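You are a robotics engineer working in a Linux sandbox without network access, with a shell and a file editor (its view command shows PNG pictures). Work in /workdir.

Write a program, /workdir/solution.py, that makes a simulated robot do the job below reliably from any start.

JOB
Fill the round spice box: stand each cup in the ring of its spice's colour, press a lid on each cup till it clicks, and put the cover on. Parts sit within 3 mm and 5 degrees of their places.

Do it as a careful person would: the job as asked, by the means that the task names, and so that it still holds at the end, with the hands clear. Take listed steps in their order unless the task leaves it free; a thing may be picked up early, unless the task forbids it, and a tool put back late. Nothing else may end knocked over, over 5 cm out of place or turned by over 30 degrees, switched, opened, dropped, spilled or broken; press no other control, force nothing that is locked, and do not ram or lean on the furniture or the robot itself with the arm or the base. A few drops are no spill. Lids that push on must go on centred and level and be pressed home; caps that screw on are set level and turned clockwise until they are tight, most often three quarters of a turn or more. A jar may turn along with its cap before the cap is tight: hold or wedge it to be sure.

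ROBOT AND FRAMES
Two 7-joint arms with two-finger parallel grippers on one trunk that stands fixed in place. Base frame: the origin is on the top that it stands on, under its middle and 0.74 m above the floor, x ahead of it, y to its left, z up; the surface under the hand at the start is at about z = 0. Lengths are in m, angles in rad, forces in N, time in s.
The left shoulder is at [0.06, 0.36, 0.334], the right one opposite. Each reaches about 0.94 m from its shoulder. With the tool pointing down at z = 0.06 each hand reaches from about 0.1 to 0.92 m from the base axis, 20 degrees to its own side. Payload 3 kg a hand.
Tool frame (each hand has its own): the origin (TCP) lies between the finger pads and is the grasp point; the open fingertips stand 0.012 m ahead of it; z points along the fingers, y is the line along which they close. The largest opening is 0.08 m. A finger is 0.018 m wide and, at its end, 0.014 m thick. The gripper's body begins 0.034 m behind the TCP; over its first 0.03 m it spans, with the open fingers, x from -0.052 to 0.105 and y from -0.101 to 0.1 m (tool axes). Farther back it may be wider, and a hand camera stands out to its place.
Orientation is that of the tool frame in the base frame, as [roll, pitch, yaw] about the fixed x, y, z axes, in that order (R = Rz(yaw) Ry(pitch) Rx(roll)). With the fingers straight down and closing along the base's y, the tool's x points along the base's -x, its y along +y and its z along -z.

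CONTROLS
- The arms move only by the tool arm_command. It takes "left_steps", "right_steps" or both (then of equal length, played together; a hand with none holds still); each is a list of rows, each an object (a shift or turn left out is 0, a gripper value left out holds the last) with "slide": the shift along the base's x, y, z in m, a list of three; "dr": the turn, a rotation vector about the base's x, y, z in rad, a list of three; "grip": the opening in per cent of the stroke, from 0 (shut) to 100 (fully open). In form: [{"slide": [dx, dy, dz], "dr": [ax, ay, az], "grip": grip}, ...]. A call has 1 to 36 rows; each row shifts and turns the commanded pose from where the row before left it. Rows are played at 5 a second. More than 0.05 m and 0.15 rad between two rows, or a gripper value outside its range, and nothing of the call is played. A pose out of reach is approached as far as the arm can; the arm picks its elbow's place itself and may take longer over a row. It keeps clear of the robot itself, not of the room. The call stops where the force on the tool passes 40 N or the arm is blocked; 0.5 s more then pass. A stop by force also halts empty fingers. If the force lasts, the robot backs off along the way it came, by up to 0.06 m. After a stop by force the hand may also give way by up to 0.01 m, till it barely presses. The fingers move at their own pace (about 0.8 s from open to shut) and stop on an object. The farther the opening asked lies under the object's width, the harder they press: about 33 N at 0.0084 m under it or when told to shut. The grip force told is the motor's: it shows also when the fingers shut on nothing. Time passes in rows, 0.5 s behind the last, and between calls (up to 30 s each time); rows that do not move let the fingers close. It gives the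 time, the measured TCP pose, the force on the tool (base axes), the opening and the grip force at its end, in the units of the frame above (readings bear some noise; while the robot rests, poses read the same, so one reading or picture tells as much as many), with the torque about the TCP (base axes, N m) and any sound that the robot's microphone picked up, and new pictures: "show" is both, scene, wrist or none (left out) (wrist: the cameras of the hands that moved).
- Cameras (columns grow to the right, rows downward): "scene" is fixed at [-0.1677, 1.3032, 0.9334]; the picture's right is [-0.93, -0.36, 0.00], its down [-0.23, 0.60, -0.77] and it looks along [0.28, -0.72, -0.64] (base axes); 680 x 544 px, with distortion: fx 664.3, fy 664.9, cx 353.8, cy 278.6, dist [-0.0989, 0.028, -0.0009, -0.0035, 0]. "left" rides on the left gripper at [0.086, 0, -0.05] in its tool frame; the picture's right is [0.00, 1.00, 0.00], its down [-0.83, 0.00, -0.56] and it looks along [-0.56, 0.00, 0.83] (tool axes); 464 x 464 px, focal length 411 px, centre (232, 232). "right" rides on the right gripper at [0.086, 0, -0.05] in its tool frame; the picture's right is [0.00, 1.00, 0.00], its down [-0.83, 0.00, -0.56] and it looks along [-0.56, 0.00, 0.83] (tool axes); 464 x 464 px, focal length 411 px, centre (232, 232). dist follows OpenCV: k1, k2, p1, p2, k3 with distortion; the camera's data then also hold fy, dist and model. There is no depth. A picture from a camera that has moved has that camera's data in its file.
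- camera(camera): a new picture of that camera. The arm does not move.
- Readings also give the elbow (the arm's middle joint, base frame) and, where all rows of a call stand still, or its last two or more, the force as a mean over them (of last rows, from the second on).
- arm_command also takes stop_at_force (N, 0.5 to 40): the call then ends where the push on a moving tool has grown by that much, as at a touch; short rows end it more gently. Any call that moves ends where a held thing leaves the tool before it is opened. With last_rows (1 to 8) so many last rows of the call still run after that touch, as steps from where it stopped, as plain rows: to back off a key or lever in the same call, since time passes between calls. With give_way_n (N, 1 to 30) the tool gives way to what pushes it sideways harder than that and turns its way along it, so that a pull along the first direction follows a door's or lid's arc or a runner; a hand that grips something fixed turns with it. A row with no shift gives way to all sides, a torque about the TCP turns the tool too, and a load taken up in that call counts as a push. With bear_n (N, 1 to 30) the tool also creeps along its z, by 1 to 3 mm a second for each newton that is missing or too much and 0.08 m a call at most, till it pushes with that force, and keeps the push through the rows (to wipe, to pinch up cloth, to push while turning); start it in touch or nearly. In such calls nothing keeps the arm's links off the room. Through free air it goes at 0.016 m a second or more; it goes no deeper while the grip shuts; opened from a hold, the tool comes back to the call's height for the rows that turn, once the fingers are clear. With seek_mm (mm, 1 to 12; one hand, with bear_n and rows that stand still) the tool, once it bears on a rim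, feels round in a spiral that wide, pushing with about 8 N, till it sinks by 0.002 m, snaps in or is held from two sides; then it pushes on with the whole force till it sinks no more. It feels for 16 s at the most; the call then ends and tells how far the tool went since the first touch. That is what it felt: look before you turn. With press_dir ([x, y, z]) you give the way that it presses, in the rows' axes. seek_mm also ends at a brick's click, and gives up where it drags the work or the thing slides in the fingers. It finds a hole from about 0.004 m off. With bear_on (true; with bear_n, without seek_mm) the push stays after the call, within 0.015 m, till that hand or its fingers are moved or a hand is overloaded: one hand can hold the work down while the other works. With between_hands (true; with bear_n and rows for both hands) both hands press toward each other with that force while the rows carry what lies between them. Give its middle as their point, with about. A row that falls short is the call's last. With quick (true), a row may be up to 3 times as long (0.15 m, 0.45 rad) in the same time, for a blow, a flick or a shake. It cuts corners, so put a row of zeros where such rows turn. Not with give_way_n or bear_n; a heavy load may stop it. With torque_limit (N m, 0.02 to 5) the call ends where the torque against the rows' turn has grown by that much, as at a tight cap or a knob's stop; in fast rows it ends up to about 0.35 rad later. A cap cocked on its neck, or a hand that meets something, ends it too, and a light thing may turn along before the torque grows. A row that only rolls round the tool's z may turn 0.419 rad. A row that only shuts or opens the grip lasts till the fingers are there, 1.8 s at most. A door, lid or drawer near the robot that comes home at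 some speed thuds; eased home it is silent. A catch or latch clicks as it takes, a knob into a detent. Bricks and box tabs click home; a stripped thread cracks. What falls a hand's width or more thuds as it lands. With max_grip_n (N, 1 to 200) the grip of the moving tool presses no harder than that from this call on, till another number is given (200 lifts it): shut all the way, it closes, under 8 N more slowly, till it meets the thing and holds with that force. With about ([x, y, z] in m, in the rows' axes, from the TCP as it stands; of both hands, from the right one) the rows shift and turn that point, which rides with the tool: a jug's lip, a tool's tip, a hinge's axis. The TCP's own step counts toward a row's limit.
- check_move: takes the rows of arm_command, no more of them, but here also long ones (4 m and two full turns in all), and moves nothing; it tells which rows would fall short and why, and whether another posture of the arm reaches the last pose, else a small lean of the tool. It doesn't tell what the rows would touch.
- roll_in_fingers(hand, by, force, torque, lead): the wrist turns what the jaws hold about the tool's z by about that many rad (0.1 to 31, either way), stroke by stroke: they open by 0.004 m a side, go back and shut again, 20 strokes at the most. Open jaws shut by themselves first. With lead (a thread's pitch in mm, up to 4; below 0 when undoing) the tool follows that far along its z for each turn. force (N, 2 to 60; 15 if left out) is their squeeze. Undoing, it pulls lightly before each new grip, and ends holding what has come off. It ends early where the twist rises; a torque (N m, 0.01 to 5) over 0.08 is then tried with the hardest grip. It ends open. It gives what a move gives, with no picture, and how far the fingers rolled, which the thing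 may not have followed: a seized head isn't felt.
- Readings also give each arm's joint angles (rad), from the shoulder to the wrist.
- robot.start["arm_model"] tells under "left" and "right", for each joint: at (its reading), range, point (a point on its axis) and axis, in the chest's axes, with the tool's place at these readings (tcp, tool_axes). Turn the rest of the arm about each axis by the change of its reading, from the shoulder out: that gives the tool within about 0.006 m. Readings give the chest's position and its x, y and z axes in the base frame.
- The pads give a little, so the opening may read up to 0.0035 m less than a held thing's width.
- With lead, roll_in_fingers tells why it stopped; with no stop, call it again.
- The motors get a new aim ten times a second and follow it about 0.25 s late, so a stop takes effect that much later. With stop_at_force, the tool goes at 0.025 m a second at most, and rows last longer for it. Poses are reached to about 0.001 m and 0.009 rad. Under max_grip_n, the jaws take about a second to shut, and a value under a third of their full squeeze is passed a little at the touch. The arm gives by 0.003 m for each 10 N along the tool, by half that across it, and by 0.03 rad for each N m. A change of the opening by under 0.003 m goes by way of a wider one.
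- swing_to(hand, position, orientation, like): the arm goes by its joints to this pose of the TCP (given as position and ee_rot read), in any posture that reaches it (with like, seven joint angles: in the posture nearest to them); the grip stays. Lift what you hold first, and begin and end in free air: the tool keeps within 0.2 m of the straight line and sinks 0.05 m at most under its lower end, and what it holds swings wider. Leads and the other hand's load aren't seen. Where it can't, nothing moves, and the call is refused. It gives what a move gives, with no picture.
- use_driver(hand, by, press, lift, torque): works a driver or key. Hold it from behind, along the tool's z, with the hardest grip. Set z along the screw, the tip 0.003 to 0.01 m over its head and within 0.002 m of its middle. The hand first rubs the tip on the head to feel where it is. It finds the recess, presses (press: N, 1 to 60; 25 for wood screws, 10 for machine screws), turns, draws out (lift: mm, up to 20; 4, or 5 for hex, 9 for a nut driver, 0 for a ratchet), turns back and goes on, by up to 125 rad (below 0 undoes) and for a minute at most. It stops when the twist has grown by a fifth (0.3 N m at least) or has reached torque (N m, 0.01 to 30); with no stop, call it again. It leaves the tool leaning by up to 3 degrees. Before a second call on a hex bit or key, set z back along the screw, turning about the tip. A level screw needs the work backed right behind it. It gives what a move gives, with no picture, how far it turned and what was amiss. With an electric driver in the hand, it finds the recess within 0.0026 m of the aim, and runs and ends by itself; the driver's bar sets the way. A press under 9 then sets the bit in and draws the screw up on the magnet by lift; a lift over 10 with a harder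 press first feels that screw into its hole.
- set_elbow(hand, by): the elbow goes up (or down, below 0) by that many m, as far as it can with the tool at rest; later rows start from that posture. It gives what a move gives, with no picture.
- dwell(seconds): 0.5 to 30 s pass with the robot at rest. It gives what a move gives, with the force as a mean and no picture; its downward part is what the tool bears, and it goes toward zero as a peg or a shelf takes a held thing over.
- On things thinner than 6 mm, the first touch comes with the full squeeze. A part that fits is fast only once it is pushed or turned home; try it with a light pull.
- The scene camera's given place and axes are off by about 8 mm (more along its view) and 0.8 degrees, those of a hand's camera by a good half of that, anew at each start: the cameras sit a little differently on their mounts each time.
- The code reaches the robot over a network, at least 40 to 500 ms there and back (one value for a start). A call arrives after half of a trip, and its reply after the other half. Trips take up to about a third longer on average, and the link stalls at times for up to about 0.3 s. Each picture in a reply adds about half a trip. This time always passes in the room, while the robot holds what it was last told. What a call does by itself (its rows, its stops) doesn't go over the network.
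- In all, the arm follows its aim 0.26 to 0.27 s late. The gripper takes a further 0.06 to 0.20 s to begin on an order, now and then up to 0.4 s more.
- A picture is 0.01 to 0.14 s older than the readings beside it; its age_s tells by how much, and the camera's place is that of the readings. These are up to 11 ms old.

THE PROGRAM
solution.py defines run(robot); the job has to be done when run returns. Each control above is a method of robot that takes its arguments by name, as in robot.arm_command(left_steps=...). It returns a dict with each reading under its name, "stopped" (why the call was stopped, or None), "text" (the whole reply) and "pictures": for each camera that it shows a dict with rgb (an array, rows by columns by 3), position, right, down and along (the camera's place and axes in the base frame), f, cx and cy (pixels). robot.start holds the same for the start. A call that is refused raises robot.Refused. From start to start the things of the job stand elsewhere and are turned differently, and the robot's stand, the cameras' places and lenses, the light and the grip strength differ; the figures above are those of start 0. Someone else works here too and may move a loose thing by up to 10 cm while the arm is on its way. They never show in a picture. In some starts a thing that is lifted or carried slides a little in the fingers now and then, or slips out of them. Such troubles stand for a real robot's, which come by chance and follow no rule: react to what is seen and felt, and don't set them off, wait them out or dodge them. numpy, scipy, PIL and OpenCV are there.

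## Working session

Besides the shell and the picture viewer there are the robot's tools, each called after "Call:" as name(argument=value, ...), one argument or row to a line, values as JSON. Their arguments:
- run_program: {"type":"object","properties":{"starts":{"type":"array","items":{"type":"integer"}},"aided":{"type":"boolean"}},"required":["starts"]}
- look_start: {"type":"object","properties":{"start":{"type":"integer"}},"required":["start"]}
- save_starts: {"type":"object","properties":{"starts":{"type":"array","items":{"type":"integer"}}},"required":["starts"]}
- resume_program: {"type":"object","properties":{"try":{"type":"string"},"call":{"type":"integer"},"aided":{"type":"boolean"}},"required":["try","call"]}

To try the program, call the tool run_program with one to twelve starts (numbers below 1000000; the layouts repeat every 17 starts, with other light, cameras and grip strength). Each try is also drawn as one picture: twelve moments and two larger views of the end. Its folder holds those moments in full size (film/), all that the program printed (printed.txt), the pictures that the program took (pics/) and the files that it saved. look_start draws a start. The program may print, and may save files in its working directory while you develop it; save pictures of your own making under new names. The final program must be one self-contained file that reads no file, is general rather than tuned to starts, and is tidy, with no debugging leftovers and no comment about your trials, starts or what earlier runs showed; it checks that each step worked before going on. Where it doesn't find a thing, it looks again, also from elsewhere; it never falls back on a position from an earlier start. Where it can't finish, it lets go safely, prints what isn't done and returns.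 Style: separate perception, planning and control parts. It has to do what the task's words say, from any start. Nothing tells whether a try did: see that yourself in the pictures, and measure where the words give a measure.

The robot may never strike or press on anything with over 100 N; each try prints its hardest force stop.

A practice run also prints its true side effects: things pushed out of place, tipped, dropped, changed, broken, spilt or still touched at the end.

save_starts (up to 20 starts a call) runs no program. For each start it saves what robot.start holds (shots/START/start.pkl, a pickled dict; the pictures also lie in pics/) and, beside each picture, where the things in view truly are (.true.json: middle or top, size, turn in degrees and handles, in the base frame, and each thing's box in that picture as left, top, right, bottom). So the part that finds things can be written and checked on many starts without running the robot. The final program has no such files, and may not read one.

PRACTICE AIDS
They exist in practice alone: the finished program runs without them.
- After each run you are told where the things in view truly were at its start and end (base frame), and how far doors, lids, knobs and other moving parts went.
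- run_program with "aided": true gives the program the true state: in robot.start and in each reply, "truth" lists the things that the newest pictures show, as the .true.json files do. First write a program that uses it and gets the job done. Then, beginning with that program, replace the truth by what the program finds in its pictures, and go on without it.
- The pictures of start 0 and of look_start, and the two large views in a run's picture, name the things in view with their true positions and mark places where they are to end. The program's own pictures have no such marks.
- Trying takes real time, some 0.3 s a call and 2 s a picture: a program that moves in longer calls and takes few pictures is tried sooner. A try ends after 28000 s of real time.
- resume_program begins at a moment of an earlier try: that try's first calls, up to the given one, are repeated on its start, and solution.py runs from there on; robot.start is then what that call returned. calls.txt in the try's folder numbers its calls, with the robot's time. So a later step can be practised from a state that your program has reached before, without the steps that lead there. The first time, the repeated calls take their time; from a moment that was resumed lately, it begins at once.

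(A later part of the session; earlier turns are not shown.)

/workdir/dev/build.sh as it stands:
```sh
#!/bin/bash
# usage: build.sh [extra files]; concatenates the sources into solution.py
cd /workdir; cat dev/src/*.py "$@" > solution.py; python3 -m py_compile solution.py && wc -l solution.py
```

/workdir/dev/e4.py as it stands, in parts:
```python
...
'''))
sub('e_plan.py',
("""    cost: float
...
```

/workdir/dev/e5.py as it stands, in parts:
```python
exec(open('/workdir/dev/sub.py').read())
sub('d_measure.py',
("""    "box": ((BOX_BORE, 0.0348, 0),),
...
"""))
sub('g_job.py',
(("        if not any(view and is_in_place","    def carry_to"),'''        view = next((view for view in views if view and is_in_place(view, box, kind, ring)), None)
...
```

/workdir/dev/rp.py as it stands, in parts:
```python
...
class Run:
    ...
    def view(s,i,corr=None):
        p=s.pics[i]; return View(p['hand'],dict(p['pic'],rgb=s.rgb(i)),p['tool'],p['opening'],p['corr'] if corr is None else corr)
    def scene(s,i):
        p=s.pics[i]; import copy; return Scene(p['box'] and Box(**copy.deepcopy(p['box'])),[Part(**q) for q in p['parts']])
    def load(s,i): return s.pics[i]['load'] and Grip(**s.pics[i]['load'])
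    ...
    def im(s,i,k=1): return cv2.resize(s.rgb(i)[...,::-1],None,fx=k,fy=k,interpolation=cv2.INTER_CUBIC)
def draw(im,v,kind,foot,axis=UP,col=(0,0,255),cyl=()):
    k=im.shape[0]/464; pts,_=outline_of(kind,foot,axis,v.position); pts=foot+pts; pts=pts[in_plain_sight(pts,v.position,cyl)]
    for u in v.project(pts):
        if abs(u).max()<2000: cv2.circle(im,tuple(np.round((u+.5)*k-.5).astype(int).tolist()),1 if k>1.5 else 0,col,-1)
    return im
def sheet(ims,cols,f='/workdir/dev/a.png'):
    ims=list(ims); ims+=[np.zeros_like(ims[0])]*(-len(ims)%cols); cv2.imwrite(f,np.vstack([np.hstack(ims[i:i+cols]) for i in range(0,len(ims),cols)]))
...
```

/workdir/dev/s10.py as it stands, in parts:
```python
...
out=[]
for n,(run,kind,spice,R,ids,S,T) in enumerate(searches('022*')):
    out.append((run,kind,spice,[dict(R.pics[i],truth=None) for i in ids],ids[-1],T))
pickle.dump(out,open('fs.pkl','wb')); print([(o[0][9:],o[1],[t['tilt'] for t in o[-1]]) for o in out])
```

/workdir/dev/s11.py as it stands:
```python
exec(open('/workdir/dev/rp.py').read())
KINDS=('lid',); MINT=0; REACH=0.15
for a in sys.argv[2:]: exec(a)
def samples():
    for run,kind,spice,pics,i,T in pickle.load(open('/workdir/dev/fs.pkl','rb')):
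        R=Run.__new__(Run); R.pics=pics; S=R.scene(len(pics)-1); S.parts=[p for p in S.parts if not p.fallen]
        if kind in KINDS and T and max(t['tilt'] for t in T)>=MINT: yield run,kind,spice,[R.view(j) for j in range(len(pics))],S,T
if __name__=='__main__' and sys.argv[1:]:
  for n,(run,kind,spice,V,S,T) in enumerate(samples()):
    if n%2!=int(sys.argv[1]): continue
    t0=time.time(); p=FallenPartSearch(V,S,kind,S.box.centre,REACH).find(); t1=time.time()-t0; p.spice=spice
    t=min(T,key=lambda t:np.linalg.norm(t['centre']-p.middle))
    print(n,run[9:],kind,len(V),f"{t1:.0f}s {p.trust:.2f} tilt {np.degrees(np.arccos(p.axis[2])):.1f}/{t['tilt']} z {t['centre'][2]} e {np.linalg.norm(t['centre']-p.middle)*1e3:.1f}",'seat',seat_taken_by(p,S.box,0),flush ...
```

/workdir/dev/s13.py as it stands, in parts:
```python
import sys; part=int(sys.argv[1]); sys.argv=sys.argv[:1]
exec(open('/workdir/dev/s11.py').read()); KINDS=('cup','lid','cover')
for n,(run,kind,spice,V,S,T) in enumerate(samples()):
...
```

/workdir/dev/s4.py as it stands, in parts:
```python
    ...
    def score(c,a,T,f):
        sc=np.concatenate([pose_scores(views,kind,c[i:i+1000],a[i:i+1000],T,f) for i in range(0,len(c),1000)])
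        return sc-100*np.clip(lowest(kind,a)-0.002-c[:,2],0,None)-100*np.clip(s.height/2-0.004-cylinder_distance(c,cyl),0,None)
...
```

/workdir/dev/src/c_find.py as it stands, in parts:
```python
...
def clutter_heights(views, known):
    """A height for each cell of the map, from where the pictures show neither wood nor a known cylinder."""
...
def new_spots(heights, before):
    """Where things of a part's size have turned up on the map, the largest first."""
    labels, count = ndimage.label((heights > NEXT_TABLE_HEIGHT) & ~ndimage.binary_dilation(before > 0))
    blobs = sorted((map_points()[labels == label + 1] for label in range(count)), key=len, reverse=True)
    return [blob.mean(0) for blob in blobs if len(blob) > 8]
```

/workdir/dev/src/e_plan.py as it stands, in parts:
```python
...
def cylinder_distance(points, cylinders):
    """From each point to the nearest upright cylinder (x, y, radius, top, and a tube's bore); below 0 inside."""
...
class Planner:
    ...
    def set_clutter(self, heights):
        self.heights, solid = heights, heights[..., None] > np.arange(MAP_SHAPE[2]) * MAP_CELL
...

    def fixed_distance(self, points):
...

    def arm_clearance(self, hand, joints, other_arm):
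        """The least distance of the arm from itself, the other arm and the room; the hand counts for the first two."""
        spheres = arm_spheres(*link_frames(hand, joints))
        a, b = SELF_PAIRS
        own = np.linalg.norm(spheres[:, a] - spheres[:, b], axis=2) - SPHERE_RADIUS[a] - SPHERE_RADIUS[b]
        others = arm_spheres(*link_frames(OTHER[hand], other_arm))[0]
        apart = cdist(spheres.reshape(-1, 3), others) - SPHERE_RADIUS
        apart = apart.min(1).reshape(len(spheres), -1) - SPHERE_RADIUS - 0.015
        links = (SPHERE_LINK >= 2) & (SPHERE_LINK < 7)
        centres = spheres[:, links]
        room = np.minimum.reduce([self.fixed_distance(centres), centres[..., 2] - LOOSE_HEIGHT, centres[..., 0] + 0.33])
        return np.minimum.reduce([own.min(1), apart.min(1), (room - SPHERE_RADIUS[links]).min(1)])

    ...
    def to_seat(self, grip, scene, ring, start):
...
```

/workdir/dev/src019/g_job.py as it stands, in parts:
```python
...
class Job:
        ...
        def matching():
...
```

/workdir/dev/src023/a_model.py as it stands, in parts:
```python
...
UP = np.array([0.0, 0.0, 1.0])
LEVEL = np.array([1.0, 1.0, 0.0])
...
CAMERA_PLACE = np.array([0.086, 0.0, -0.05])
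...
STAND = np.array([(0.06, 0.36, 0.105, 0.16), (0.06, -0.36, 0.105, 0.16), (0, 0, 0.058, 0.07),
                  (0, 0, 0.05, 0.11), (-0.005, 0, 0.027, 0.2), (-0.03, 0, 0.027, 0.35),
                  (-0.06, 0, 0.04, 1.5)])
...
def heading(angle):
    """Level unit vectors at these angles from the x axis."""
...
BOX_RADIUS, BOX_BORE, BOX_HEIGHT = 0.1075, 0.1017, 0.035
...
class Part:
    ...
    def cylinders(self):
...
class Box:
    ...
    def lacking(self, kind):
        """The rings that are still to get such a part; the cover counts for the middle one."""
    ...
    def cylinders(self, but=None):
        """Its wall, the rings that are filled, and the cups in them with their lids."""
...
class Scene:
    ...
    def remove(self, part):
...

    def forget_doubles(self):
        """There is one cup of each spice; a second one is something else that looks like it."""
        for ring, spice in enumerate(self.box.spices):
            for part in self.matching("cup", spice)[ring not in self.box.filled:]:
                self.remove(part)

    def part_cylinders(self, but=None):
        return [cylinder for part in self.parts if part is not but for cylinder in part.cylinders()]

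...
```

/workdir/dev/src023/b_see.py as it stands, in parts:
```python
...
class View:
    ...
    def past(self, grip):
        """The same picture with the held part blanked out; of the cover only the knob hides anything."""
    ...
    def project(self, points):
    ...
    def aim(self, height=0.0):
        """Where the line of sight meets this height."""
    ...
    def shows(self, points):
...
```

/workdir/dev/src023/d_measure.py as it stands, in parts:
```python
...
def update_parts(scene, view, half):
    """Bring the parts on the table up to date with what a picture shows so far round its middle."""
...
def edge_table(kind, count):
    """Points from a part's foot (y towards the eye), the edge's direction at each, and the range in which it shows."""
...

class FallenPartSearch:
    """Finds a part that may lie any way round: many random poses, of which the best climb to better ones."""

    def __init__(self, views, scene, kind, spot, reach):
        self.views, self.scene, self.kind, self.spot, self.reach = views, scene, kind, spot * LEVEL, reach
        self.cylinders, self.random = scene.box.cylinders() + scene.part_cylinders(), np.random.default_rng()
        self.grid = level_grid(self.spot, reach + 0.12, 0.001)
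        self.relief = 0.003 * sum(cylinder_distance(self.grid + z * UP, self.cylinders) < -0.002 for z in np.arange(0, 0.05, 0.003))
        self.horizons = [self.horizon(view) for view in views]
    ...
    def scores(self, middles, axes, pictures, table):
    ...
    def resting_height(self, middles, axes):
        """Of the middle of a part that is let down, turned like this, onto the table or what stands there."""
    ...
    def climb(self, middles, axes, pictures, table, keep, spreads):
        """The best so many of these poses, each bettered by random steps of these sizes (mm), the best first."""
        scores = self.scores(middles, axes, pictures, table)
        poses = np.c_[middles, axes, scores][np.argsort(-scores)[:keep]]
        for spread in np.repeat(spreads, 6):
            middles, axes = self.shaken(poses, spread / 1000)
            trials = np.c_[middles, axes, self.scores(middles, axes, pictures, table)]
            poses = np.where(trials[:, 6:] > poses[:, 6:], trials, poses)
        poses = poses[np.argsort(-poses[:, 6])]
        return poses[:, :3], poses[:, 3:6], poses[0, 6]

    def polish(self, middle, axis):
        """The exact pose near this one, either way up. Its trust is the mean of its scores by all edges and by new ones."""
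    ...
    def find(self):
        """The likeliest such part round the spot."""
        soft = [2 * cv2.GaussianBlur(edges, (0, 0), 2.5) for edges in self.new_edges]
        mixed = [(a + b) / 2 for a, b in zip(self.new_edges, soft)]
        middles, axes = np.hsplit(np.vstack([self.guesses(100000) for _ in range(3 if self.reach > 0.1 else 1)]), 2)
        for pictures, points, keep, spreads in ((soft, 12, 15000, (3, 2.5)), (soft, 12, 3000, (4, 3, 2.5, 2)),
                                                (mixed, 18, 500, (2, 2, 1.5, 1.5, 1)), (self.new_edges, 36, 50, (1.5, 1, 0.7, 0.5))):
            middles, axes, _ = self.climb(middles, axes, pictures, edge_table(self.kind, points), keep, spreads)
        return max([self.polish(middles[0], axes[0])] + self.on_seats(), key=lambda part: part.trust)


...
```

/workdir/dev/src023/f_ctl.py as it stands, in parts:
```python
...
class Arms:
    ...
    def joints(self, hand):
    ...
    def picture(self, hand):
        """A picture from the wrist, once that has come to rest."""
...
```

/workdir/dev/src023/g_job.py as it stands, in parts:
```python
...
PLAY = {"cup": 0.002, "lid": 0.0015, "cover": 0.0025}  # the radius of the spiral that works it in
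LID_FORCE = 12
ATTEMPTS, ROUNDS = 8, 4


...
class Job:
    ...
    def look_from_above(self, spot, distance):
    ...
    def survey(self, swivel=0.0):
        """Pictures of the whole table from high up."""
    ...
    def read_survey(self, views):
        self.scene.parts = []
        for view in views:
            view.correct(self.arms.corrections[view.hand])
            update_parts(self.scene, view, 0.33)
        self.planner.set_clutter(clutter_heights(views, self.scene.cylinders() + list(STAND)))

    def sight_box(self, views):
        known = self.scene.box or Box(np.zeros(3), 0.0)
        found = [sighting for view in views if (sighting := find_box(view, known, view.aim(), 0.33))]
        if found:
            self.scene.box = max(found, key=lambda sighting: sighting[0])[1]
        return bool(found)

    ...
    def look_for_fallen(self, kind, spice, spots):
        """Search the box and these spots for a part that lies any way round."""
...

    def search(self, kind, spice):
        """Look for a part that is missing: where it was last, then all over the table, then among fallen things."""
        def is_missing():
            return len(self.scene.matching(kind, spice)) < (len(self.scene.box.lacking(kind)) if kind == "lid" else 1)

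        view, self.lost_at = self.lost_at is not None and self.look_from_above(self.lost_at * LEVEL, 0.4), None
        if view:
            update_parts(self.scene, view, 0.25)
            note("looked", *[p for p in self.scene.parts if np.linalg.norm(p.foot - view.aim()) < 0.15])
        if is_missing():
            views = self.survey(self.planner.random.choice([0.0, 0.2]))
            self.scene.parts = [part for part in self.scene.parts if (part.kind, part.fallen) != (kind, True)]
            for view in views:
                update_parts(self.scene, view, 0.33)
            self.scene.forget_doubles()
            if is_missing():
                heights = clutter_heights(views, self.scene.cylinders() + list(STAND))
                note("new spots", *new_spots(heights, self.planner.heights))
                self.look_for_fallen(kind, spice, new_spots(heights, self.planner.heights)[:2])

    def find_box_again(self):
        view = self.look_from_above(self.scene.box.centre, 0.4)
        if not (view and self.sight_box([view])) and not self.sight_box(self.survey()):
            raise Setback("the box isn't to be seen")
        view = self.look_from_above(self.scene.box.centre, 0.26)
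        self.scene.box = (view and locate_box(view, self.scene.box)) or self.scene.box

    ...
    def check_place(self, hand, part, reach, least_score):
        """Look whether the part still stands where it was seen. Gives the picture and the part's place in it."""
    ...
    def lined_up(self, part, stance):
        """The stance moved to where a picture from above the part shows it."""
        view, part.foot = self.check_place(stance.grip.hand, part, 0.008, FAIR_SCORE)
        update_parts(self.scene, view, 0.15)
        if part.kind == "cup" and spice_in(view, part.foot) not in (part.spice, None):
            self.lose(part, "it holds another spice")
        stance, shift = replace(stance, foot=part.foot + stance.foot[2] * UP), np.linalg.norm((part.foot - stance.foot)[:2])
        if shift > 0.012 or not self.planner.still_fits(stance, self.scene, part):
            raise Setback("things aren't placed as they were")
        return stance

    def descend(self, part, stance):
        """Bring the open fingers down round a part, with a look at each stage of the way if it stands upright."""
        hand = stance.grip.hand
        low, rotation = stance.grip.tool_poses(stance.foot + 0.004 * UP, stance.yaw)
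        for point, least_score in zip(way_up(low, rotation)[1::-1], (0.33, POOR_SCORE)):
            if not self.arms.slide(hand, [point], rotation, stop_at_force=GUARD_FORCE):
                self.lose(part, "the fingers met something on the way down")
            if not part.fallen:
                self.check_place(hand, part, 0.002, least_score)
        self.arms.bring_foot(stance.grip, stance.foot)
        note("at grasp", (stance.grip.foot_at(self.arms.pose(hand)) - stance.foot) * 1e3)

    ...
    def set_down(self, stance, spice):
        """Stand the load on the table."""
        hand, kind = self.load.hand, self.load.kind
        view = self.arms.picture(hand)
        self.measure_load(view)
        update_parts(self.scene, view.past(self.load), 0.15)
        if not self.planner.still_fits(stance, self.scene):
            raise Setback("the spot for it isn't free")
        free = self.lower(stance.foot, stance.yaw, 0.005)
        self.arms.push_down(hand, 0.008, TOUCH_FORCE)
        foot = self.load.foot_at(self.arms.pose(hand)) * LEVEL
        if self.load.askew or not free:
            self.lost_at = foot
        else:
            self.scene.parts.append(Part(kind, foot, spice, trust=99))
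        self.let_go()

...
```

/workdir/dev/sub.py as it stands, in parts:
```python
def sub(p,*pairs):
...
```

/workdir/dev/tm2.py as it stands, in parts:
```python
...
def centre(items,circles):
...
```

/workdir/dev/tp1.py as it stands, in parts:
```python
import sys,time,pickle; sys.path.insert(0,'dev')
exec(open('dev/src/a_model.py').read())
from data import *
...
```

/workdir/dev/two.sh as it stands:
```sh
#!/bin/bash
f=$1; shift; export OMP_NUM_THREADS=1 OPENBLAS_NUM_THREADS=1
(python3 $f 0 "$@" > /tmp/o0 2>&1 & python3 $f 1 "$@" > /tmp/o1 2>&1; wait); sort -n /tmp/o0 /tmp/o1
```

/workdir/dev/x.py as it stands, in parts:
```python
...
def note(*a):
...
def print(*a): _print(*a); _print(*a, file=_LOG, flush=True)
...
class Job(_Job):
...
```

```bash
cd /workdir/dev; cat > /tmp/ed.py <<'EOF'
exec(open('/workdir/dev/sub.py').read())
sub('g_job.py',
('''            if not part.fallen:
                self.check_place(hand, part, 0.002, least_score)''',
'''            camera_height = (point + rotation @ CAMERA_PLACE - part.middle)[2]
            if not part.fallen and camera_height > 0.025:  # from lower down the camera sees it edge-on
                self.check_place(hand, part, 0.002, least_score)'''),
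('''            update_parts(self.scene, view, 0.33)
        self.planner.set_clutter(''','''            update_parts(self.scene, view, 0.33)
        self.scene.forget_doubles()
        self.planner.set_clutter('''),
('''    def sight_box(self, views):''','''    def update_scene(self, view, half):
        """Take in what a picture shows. What looks like a part but is mapped as clutter belongs to someone else."""
        update_parts(self.scene, view, half)
        self.scene.parts = [part for part in self.scene.parts if part.trust > SURE_TRUST or not self.planner.is_cluttered(part.foot)]

    def sight_box(self, views):'''),
('''            return len(self.scene.matching(kind, spice)) < (len(self.scene.box.lacking(kind)) if kind == "lid" else 1)''',
'''            known = sum(part.trust > SURE_TRUST for part in self.scene.matching(kind, spice))
            return known < (len(self.scene.box.lacking(kind)) if kind == "lid" else 1)'''),
('update_parts(self.scene, view, 0.25)','self.update_scene(view, 0.25)'),
('''                update_parts(self.scene, view, 0.33)
            self.scene.forget_doubles()
            if is''','''                self.update_scene(view, 0.33)
            self.scene.forget_doubles()
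            if is'''),
('update_parts(self.scene, view, 0.15)','self.update_scene(view, 0.15)'),
('update_parts(self.scene, view.past(self.load), 0.15)','self.update_scene(view.past(self.load), 0.15)'),
('LID_FORCE = 12\n','LID_FORCE = 12\nSURE_TRUST = 0.65  # a part whose sightings sum to less may be something else\n'))
sub('e_plan.py',('''    def arm_clearance(self''','''    def is_cluttered(self, spot):
        return self.fixed_distance(spot[None] * LEVEL + 0.01 * UP)[0] < 0.012

    def arm_clearance(self'''))
EOF
python3 /tmp/ed.py; grep -h "looked" ../runs/02[23]_*/notes.txt | grep -o "[a-z]* [a-z]*([^)]* t0\.[0-9])" | grep -o "[a-z]*(.* t0.[0-9]" | sed 's/(.* / /' | sort | uniq -c; grep -h " survey " ../runs/0{17,18,19,22,23}_*/notes.txt | grep -o "[a-z]* [a-z]*([^)]* t0\.[0-8])" | sort | uniq -c | sort -rn | head -30
sed -i "s/searches('022\*')/searches(sys.argv[1])/; s/'fs.pkl'/sys.argv[2]/" s10.py; python3 s10.py '023*' fs23.pkl; sed -i "s#open('/workdir/dev/fs.pkl','rb')#open('/workdir/dev/'+FS,'rb')#; s/^KINDS=('lid',);/FS='fs.pkl'; KINDS=('lid',);/" s11.py
```

```text
      1 cover t0.5
      3 cover t0.6
      2 cup t0.5
      4 cup t0.6
      4 cup t0.7
     14 cup t0.8
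     12 cup t0.9
     11 lid t0.9
      2 cinnamon cup(0.250,-0.691 t0.4)
      1 salt cup(0.261,-0.714 t0.5)
      1 salt cup(0.257,-0.624 t0.4)
      1 salt cup(0.256,-0.624 t0.4)
      1 salt cup(0.255,-0.719 t0.5)
      1 salt cup(0.063,-0.449 t0.4)
      1 salt cup(0.063,-0.448 t0.4)
      1 salt cup(0.063,-0.446 t0.4)
      1 salt cup(0.061,-0.449 t0.4)
      1 salt cup(0.061,-0.448 t0.4)
      1 salt cup(0.060,-0.447 t0.5)
      1 salt cup(0.053,-0.447 t0.4)
      1 pepper cup(0.470,-0.662 t0.4)
      1 pepper cup(0.433,0.265 t0.4)
      1 pepper cup(0.428,0.263 t0.4)
      1 pepper cup(0.343,0.460 t0.5)
      1 pepper cup(0.171,0.120 t0.5)
      1 pepper cup(0.163,0.122 t0.5)
      1 pepper cup(0.048,0.173 t0.8)
      1 pepper cup(0.046,0.176 t0.8)
      1 pepper cup(0.045,0.175 t0.8)
      1 pepper cup(0.043,0.178 t0.8)
      1 coriander cup(0.746,0.493 t0.5)
      1 coriander cup(0.742,0.491 t0.5)
      1 coriander cup(0.595,-0.010 t0.5)
      1 coriander cup(0.594,-0.011 t0.5)
      1 coriander cup(0.589,-0.014 t0.5)
      1 coriander cup(0.461,-0.504 t0.6)
      1 coriander cup(0.460,-0.504 t0.7)
      1 coriander cup(0.449,-0.503 t0.7)
[('21', 'cup', [90]), ('21', 'cup', [90]), ('21', 'lid', [8]), ('21', 'lid', []), ('21', 'cover', [8]), ('21', 'cover', [0]), ('22', 'cup', [180]), ('22', 'cup', []), ('22', 'lid', [7]), ('22', 'lid', [12]), ('22', 'cover', [15]), ('22', 'cover', [0]), ('23', 'cup', [22]), ('23', 'lid', []), ('23', 'lid', [35]), ('23', 'cover', [7]), ('23', 'cover', [0]), ('24', 'cup', [0]), ('24', 'lid', [94]), ('24', 'lid', [97, 40]), ('24', 'lid', [97]), ('24', 'cover', [0]), ('25', 'cup', [29]), ('25', 'cup', [73]), ('25', 'lid', [103]), ('25', 'lid', [103, 5]), ('25', 'lid', [102]), ('26', 'cup', [73]), ('26', 'lid', [0]), ('26', 'lid', [90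]), ('26', 'cover', [12]), ('26', 'cover', [0]), ('27', 'cup', [0]), ('27', 'lid', [39]), ('27', 'lid', [8]), ('27', 'lid', []), ('27', 'cover', [6]), ('27', 'cover', [0]), ('28', 'cup', [0]), ('28', 'lid', [20]), ('28', 'lid', []), ('28', 'cover', [13]), ('28', 'cover', [0]), ('29', 'cup', []), ('29', 'lid', [63]), ('29', 'lid', [58]), ('29', 'lid', [64]), ('29', 'lid', [61]), ('29', 'lid', [56]), ('29', 'lid', [56]), ('29', 'lid', [58]), ('29', 'lid', [91]), ('29', 'cover', [7]), ('29', 'cover', [0]), ('30', 'cup', [25])]grep: ../runs/017_*/notes.txt: No such file or directory
grep: ../runs/018_*/notes.txt: No such file or directory
```

```bash
cd /workdir/dev; cat > /tmp/ed.py <<'EOF'
exec(open('/workdir/dev/sub.py').read())
sub('g_job.py',
(('    def update_scene(self','    def sight_box(self'),''),
('self.update_scene(view, 0.25)','update_parts(self.scene, view, 0.25)'),
('self.update_scene(view, 0.15)','update_parts(self.scene, view, 0.15)'),
('self.update_scene(view.past(self.load), 0.15)','update_parts(self.scene, view.past(self.load), 0.15)'),
('''        self.scene.forget_doubles()
        self.planner.set_clutter(''','''        self.scene.forget_doubles(SURE_TRUST)
        self.planner.set_clutter('''),
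('SURE_TRUST = 0.65','SURE_TRUST = 0.75'),
(('    def search(self, kind, spice):','    def find_box_again'),'''    def is_missing(self, kind, spice):
        """Whether fewer such parts are known than are needed. What stands among the clutter may only look like one."""
        known = sum(part.trust > SURE_TRUST and not self.planner.is_cluttered(part.foot) for part in self.scene.matching(kind, spice))
        return known < sum(kind != "cup" or self.scene.box.spices[ring] == spice for ring in self.scene.box.lacking(kind))

    def search(self, kind, spice):
        """Look for a part that is missing: where it was last, then all over the table, then among fallen things."""
        view, self.lost_at = self.lost_at is not None and self.look_from_above(self.lost_at * LEVEL, 0.4), None
        if view:
            update_parts(self.scene, view, 0.25)
            note("looked", *[p for p in self.scene.parts if np.linalg.norm(p.foot - view.aim()) < 0.15])
        if not self.is_missing(kind, spice):
            return
        views = self.survey(self.planner.random.choice([0.0, 0.2]))
        self.scene.parts = [part for part in self.scene.parts if (part.kind, part.fallen) != (kind, True)]
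        for view in views:
            update_parts(self.scene, view, 0.33)
        self.scene.forget_doubles()
        if self.is_missing(kind, spice):
            sure = replace(self.scene, parts=[part for part in self.scene.parts if part.trust > SURE_TRUST])
            heights = clutter_heights(views, sure.cylinders() + list(STAND))
            note("new spots", *new_spots(heights, self.planner.heights))
            self.look_for_fallen(kind, spice, new_spots(heights, self.planner.heights)[:2])
            if self.is_missing(kind, spice):  # it may have been taken for clutter
                self.planner.set_clutter(np.minimum(heights, self.planner.heights))

'''))
sub('a_model.py',(('    def forget_doubles(self):','    def part_cylinders'),'''    def forget_doubles(self, most_trust=np.inf):
        """There is one cup of each spice; a second one is something else that looks like it."""
        for ring, spice in enumerate(self.box.spices):
            for part in self.matching("cup", spice)[ring not in self.box.filled:]:
                if part.trust < most_trust:
                    self.remove(part)

'''))
EOF
python3 /tmp/ed.py; grep -n "update_scene" src/*; cat > s14.py <<'EOF'
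import sys; part=int(sys.argv[1]); sys.argv=sys.argv[:1]
exec(open('/workdir/dev/s11.py').read()); MINT=85; FS='fs23.pkl'; ims=[]
for n,(run,kind,spice,V,S,T) in enumerate(samples()):
    t=max(T,key=lambda t:t['tilt']); F=FallenPartSearch(V,S,kind,S.box.centre,.135); N=400; az=np.linspace(0,6.28,N); ti=np.radians(t['tilt']); a=heading(az)*np.sin(ti)+np.cos(ti)*UP; c=np.tile(t['centre'],(N,1))
    c,a,s=F.climb(c,a,[v.edges for v in V],edge_table(kind,36),10,(.5,.3)); p=F.polish(c[0],a[0])
    print(n,run[9:],t['tilt'],t['centre'],f"raw {s:.2f} trust {p.trust:.2f}", 'rest',F.resting_height(c[:1],a[:1]))
    if run.endswith('25') and len(ims)<8:
      for v in V:
        u=v.project(c[0]).round().astype(int).clip(56,408); im=draw(cv2.resize(v.picture['rgb'][...,::-1],None,fx=3,fy=3),v,'ring',S.box.centre+5); ims.append(im[3*u[1]-168:3*u[1]+168,3*u[0]-168:3*u[0]+168])
sheet(ims,4)
EOF
python3 s14.py 0
```

```text
0 24 94 [0.366, 0.284, 0.041] raw 0.44 trust 0.50 rest [0.037]
1 24 97 [0.364, 0.284, 0.04] raw 0.39 trust 0.48 rest [0.036]
2 24 97 [0.364, 0.284, 0.04] raw 0.38 trust 0.48 rest [0.036]
3 25 103 [0.307, -0.082, 0.04] raw 0.46 trust 0.51 rest [0.037]
4 25 103 [0.307, -0.082, 0.04] raw 0.42 trust 0.49 rest [0.037]
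5 25 102 [0.307, -0.083, 0.04] raw 0.44 trust 0.51 rest [0.038]
6 26 90 [0.268, 0.342, 0.041] raw 0.42 trust 0.51 rest [0.037]
7 29 91 [0.323, 0.18, 0.041] raw 0.39 trust 0.45 rest [0.037]
```

View /workdir/dev/a.png

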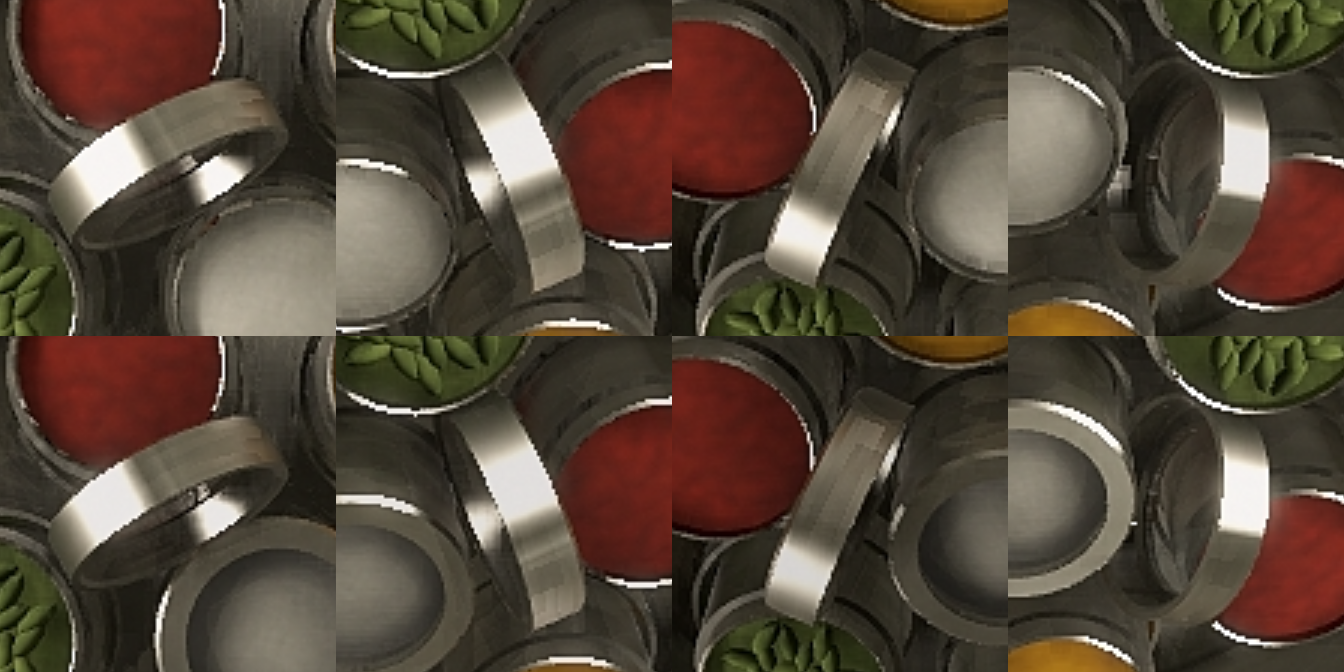

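```bash
cd /workdir/dev; cat > s15.py <<'EOF'
import sys; sys.argv=sys.argv[:1]
exec(open('/workdir/dev/s11.py').read()); MINT=100; FS='fs23.pkl'
run,kind,spice,V,S,T=list(samples())[0]; t=max(T,key=lambda t:t['tilt'])
F=FallenPartSearch(V,S,kind,S.box.centre,.135);N=400; az=np.linspace(0,6.28,N); ti=np.radians(t['tilt']); a=heading(az)*np.sin(ti)+np.cos(ti)*UP; c=np.tile(t['centre'],(N,1))
c,a,s=F.climb(c,a,[v.edges for v in V],edge_table(kind,36),10,(.5,.3)); c,a=c[0],a[0]
oc=F.climb
def cl(m,ax,pics,table,keep,sp):
    d=np.linalg.norm(m-c,axis=1)+0.025*np.minimum(np.linalg.norm(ax-a,axis=1),np.linalg.norm(ax+a,axis=1)); s=F.scores(m,ax,pics,table); i=np.argsort(d)[:6]; top=np.argsort(-s)[:keep]
    rad=np.linalg.norm((m[top]-S.box.centre)[:,:2],axis=1)
    print(len(m),'near',d[i]*1e3,s[i],'true',F.scores(c[None],a[None],pics,table),'cut',s[top[-1]].round(3),'top',s.max().round(3),'radii',np.histogram(rad,[0,.03,.06,.085,.11,.2])[0],'tilt',np.histogram(abs(ax[top,2]),[0,.3,.6,.9,1])[0],flush=True)
    return oc(m,ax,pics,table,keep,sp)
F.climb=cl; F.on_seats=lambda:[]; print(F.find())
EOF
python3 s15.py
```

```text
274647 near [4.548 5.856 5.973 7.197 7.914 8.083] [ 0.067  0.142  0.17  -0.017  0.118  0.122] true [0.275] cut 0.101 top 0.329 radii [ 998 1474 3587 4694 4247] tilt [3626 2731 4892 3751]
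15000 near [4.002 5.61  6.025 7.357 8.26  9.483] [0.2   0.196 0.226 0.257 0.189 0.207] true [0.275] cut 0.225 top 0.378 radii [ 343   35  394 1853  375] tilt [1132 1025  273  570]
3000 near [ 4.328  7.357 49.248 52.63  55.395 55.5  ] [0.223 0.215 0.162 0.169 0.186 0.188] true [0.317] cut 0.221 top 0.294 radii [172   3  54 270   1] tilt [178 100   8 214]
500 near [ 2.535 55.72  56.432 58.096 58.328 58.667] [0.194 0.169 0.157 0.176 0.176 0.154] true [0.351] cut 0.197 top 0.252 radii [ 6  0  1 43  0] tilt [30 13  0  7]
60 near [77.634 77.634 77.634 77.634 77.634 77.634] [0.261 0.261 0.261 0.261 0.261 0.261] true [0.413] cut 0.253 top 0.261 radii [ 0  0  0 60  0] tilt [60  0  0  0]
Part(kind='lid', foot=array([ 0.271, -0.127,  0.026]), spice='', trust=np.float64(0.34573806404207047), fallen=True, axis=array([-0.662, -0.704,  0.257]))
```

```bash
cd /workdir/dev; cat > /tmp/ed.py <<'EOF'
exec(open('/workdir/dev/sub.py').read())
sub('d_measure.py',
('''        poses = np.c_[middles, axes, scores][np.argsort(-scores)[:keep]]
''','''        poses = np.c_[middles, axes, scores][np.argsort(0.02 * np.log1p(betters_nearby(middles, scores)) - scores)[:keep]]
'''),
('''class FallenPartSearch:''','''def betters_nearby(points, scores):
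    """For each point, how many in the same small cube have a higher score."""
    cubes = np.floor(points / 0.015) @ [1e6, 1e3, 1]
    order = np.lexsort((-scores, cubes))
    return (np.arange(len(order)) - np.searchsorted(cubes[order], cubes[order]))[np.argsort(order)]


class FallenPartSearch:'''),
('"""The best so many of these poses, each bettered','"""So many of these poses, good and spread out, each bettered'),
(('        for pictures, points, keep, spreads in (','            middles, axes, _ = self.climb(middles, axes, pictures'),
'''        for pictures, points, keep, spreads in ((soft, 12, 12000, (3, 2)), (soft, 12, 4000, (2.5, 2, 1.5, 1.5)),
                                                (mixed, 18, 1500, (2, 1.5, 1.5, 1, 1, 1, 0.7)),
                                                (self.new_edges, 36, 200, (1.5, 1, 1, 0.7, 0.7, 0.5, 0.5, 0.3))):
'''))
EOF
python3 /tmp/ed.py; (./two.sh s11.py "MINT=45" "REACH=0.135" "FS='fs23.pkl'" ; ./two.sh s11.py "MINT=45" "REACH=0.135") > /tmp/lids.txt; cat /tmp/lids.txt
```

```text
Still running in the background as job /tmp/bash_jobs.1000/3de74ada68fc (pid 7479).
```

```bash
cat /tmp/lids.txt
```

```text
0 24 lid 4 68s 0.51 tilt 92.9/94 z 0.041 e 0.6 seat None
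1 24 lid 4 61s 0.55 tilt 39.8/40 z 0.049 e 0.8 seat None
2 24 lid 4 69s 0.49 tilt 95.1/97 z 0.04 e 2.2 seat None
3 25 lid 4 75s 0.50 tilt 103.3/103 z 0.04 e 0.8 seat None
4 25 lid 4 66s 0.66 tilt 5.3/5 z 0.052 e 0.7 seat None
5 25 lid 4 68s 0.51 tilt 101.2/102 z 0.04 e 0.4 seat None
6 26 lid 4 68s 0.51 tilt 90.3/90 z 0.041 e 0.9 seat None
7 29 lid 4 71s 0.54 tilt 61.9/63 z 0.037 e 0.5 seat None
8 29 lid 4 66s 0.54 tilt 57.4/58 z 0.037 e 1.3 seat None
9 29 lid 4 72s 0.49 tilt 64.2/64 z 0.033 e 0.5 seat None
10 29 lid 4 69s 0.48 tilt 60.2/61 z 0.034 e 0.9 seat None
11 29 lid 4 71s 0.55 tilt 56.4/56 z 0.036 e 0.4 seat None
12 29 lid 4 69s 0.52 tilt 56.6/56 z 0.037 e 1.7 seat None
13 29 lid 4 74s 0.52 tilt 57.7/58 z 0.037 e 1.2 seat None
14 29 lid 4 73s 0.44 tilt 90.3/91 z 0.041 e 0.6 seat None
0 1 lid 4 82s 0.50 tilt 100.7/101 z 0.04 e 0.9 seat None
1 11 lid 4 76s 0.61 tilt 61.2/61 z 0.037 e 1.4 seat None
2 13 lid 4 83s 0.50 tilt 82.7/84 z 0.03 e 0.3 seat None
3 2 lid 4 77s 0.47 tilt 64.2/64 z 0.035 e 1.4 seat None
4 2 lid 4 68s 0.47 tilt 59.6/60 z 0.034 e 1.7 seat None
5 4 lid 4 80s 0.49 tilt 94.0/94 z 0.041 e 0.7 seat None
6 4 lid 4 71s 0.47 tilt 94.4/94 z 0.041 e 1.1 seat None
```

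```bash
cd /workdir/dev; cat > e6.py <<'EOF'

_pick = Job.pick_up
def _shifting_pick(self, kind, spice, ring):
    put = _pick(self, kind, spice, ring)
    if not hasattr(self, 'rng2'):
        self.rng2 = np.random.default_rng(1 + zlib.crc32(self.arms.robot.start['pictures']['scene']['rgb'].tobytes()))
        self.shifts = {('cup', int(self.rng2.integers(7))), ('lid', int(self.rng2.integers(7))) if self.rng2.random() < .6 else ('cover', 0)}
    if (kind, ring) in self.shifts and put.on_box:
        self.shifts.remove((kind, ring)); box = self.scene.box
        for _ in range(30):
            self.scene.box = replace(box, centre=box.centre + self.rng2.uniform(.05, .1) * heading(self.rng2.uniform(0, 6.3)), yaw=box.yaw + self.rng2.uniform(-.3, .3))
            if cylinder_distance(self.scene.box.centre[None], self.scene.part_cylinders() + list(STAND))[0] < BOX_RADIUS - .01: continue
            new = next(self.planner.to_seat(self.load, self.scene, ring, self.arms.joints(self.load.hand)), None)
            if new: note('SHIFT', kind, ring, self.scene.box.centre - box.centre); print('SHIFT', kind); return new
        self.scene.box = box
    return put
Job.pick_up = _shifting_pick
EOF
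sed -i "s/self.todo = .*/self.todo = {('cup', int(r)) for r in self.rng.choice(7, 1, False)} | {('lid', int(r)) for r in self.rng.choice(7, 2, False)[:1]}/" e3.py; grep -n "self.todo =" e3.py; ./build.sh dev/x.py dev/e3.py dev/e6.py; which black autopep8 yapf pyflakes flake8 ruff; python3 -c "import pyflakes" ; awk 'length>120' src/*.py | wc -l
```

```text
7:        self.todo = {('cup', int(r)) for r in self.rng.choice(7, 1, False)} | {('lid', int(r)) for r in self.rng.choice(7, 2, False)[:1]}
2075 solution.py
54which: no black in (/usr/local/sbin:/usr/local/bin:/usr/sbin:/usr/bin:/sbin:/bin)
which: no autopep8 in (/usr/local/sbin:/usr/local/bin:/usr/sbin:/usr/bin:/sbin:/bin)
which: no yapf in (/usr/local/sbin:/usr/local/bin:/usr/sbin:/usr/bin:/sbin:/bin)
which: no pyflakes in (/usr/local/sbin:/usr/local/bin:/usr/sbin:/usr/bin:/sbin:/bin)
which: no flake8 in (/usr/local/sbin:/usr/local/bin:/usr/sbin:/usr/bin:/sbin:/bin)
which: no ruff in (/usr/local/sbin:/usr/local/bin:/usr/sbin:/usr/bin:/sbin:/bin)
Traceback (most recent call last):
  File "<string>", line 1, in <module>
    import pyflakes
ModuleNotFoundError: No module named 'pyflakes'
```

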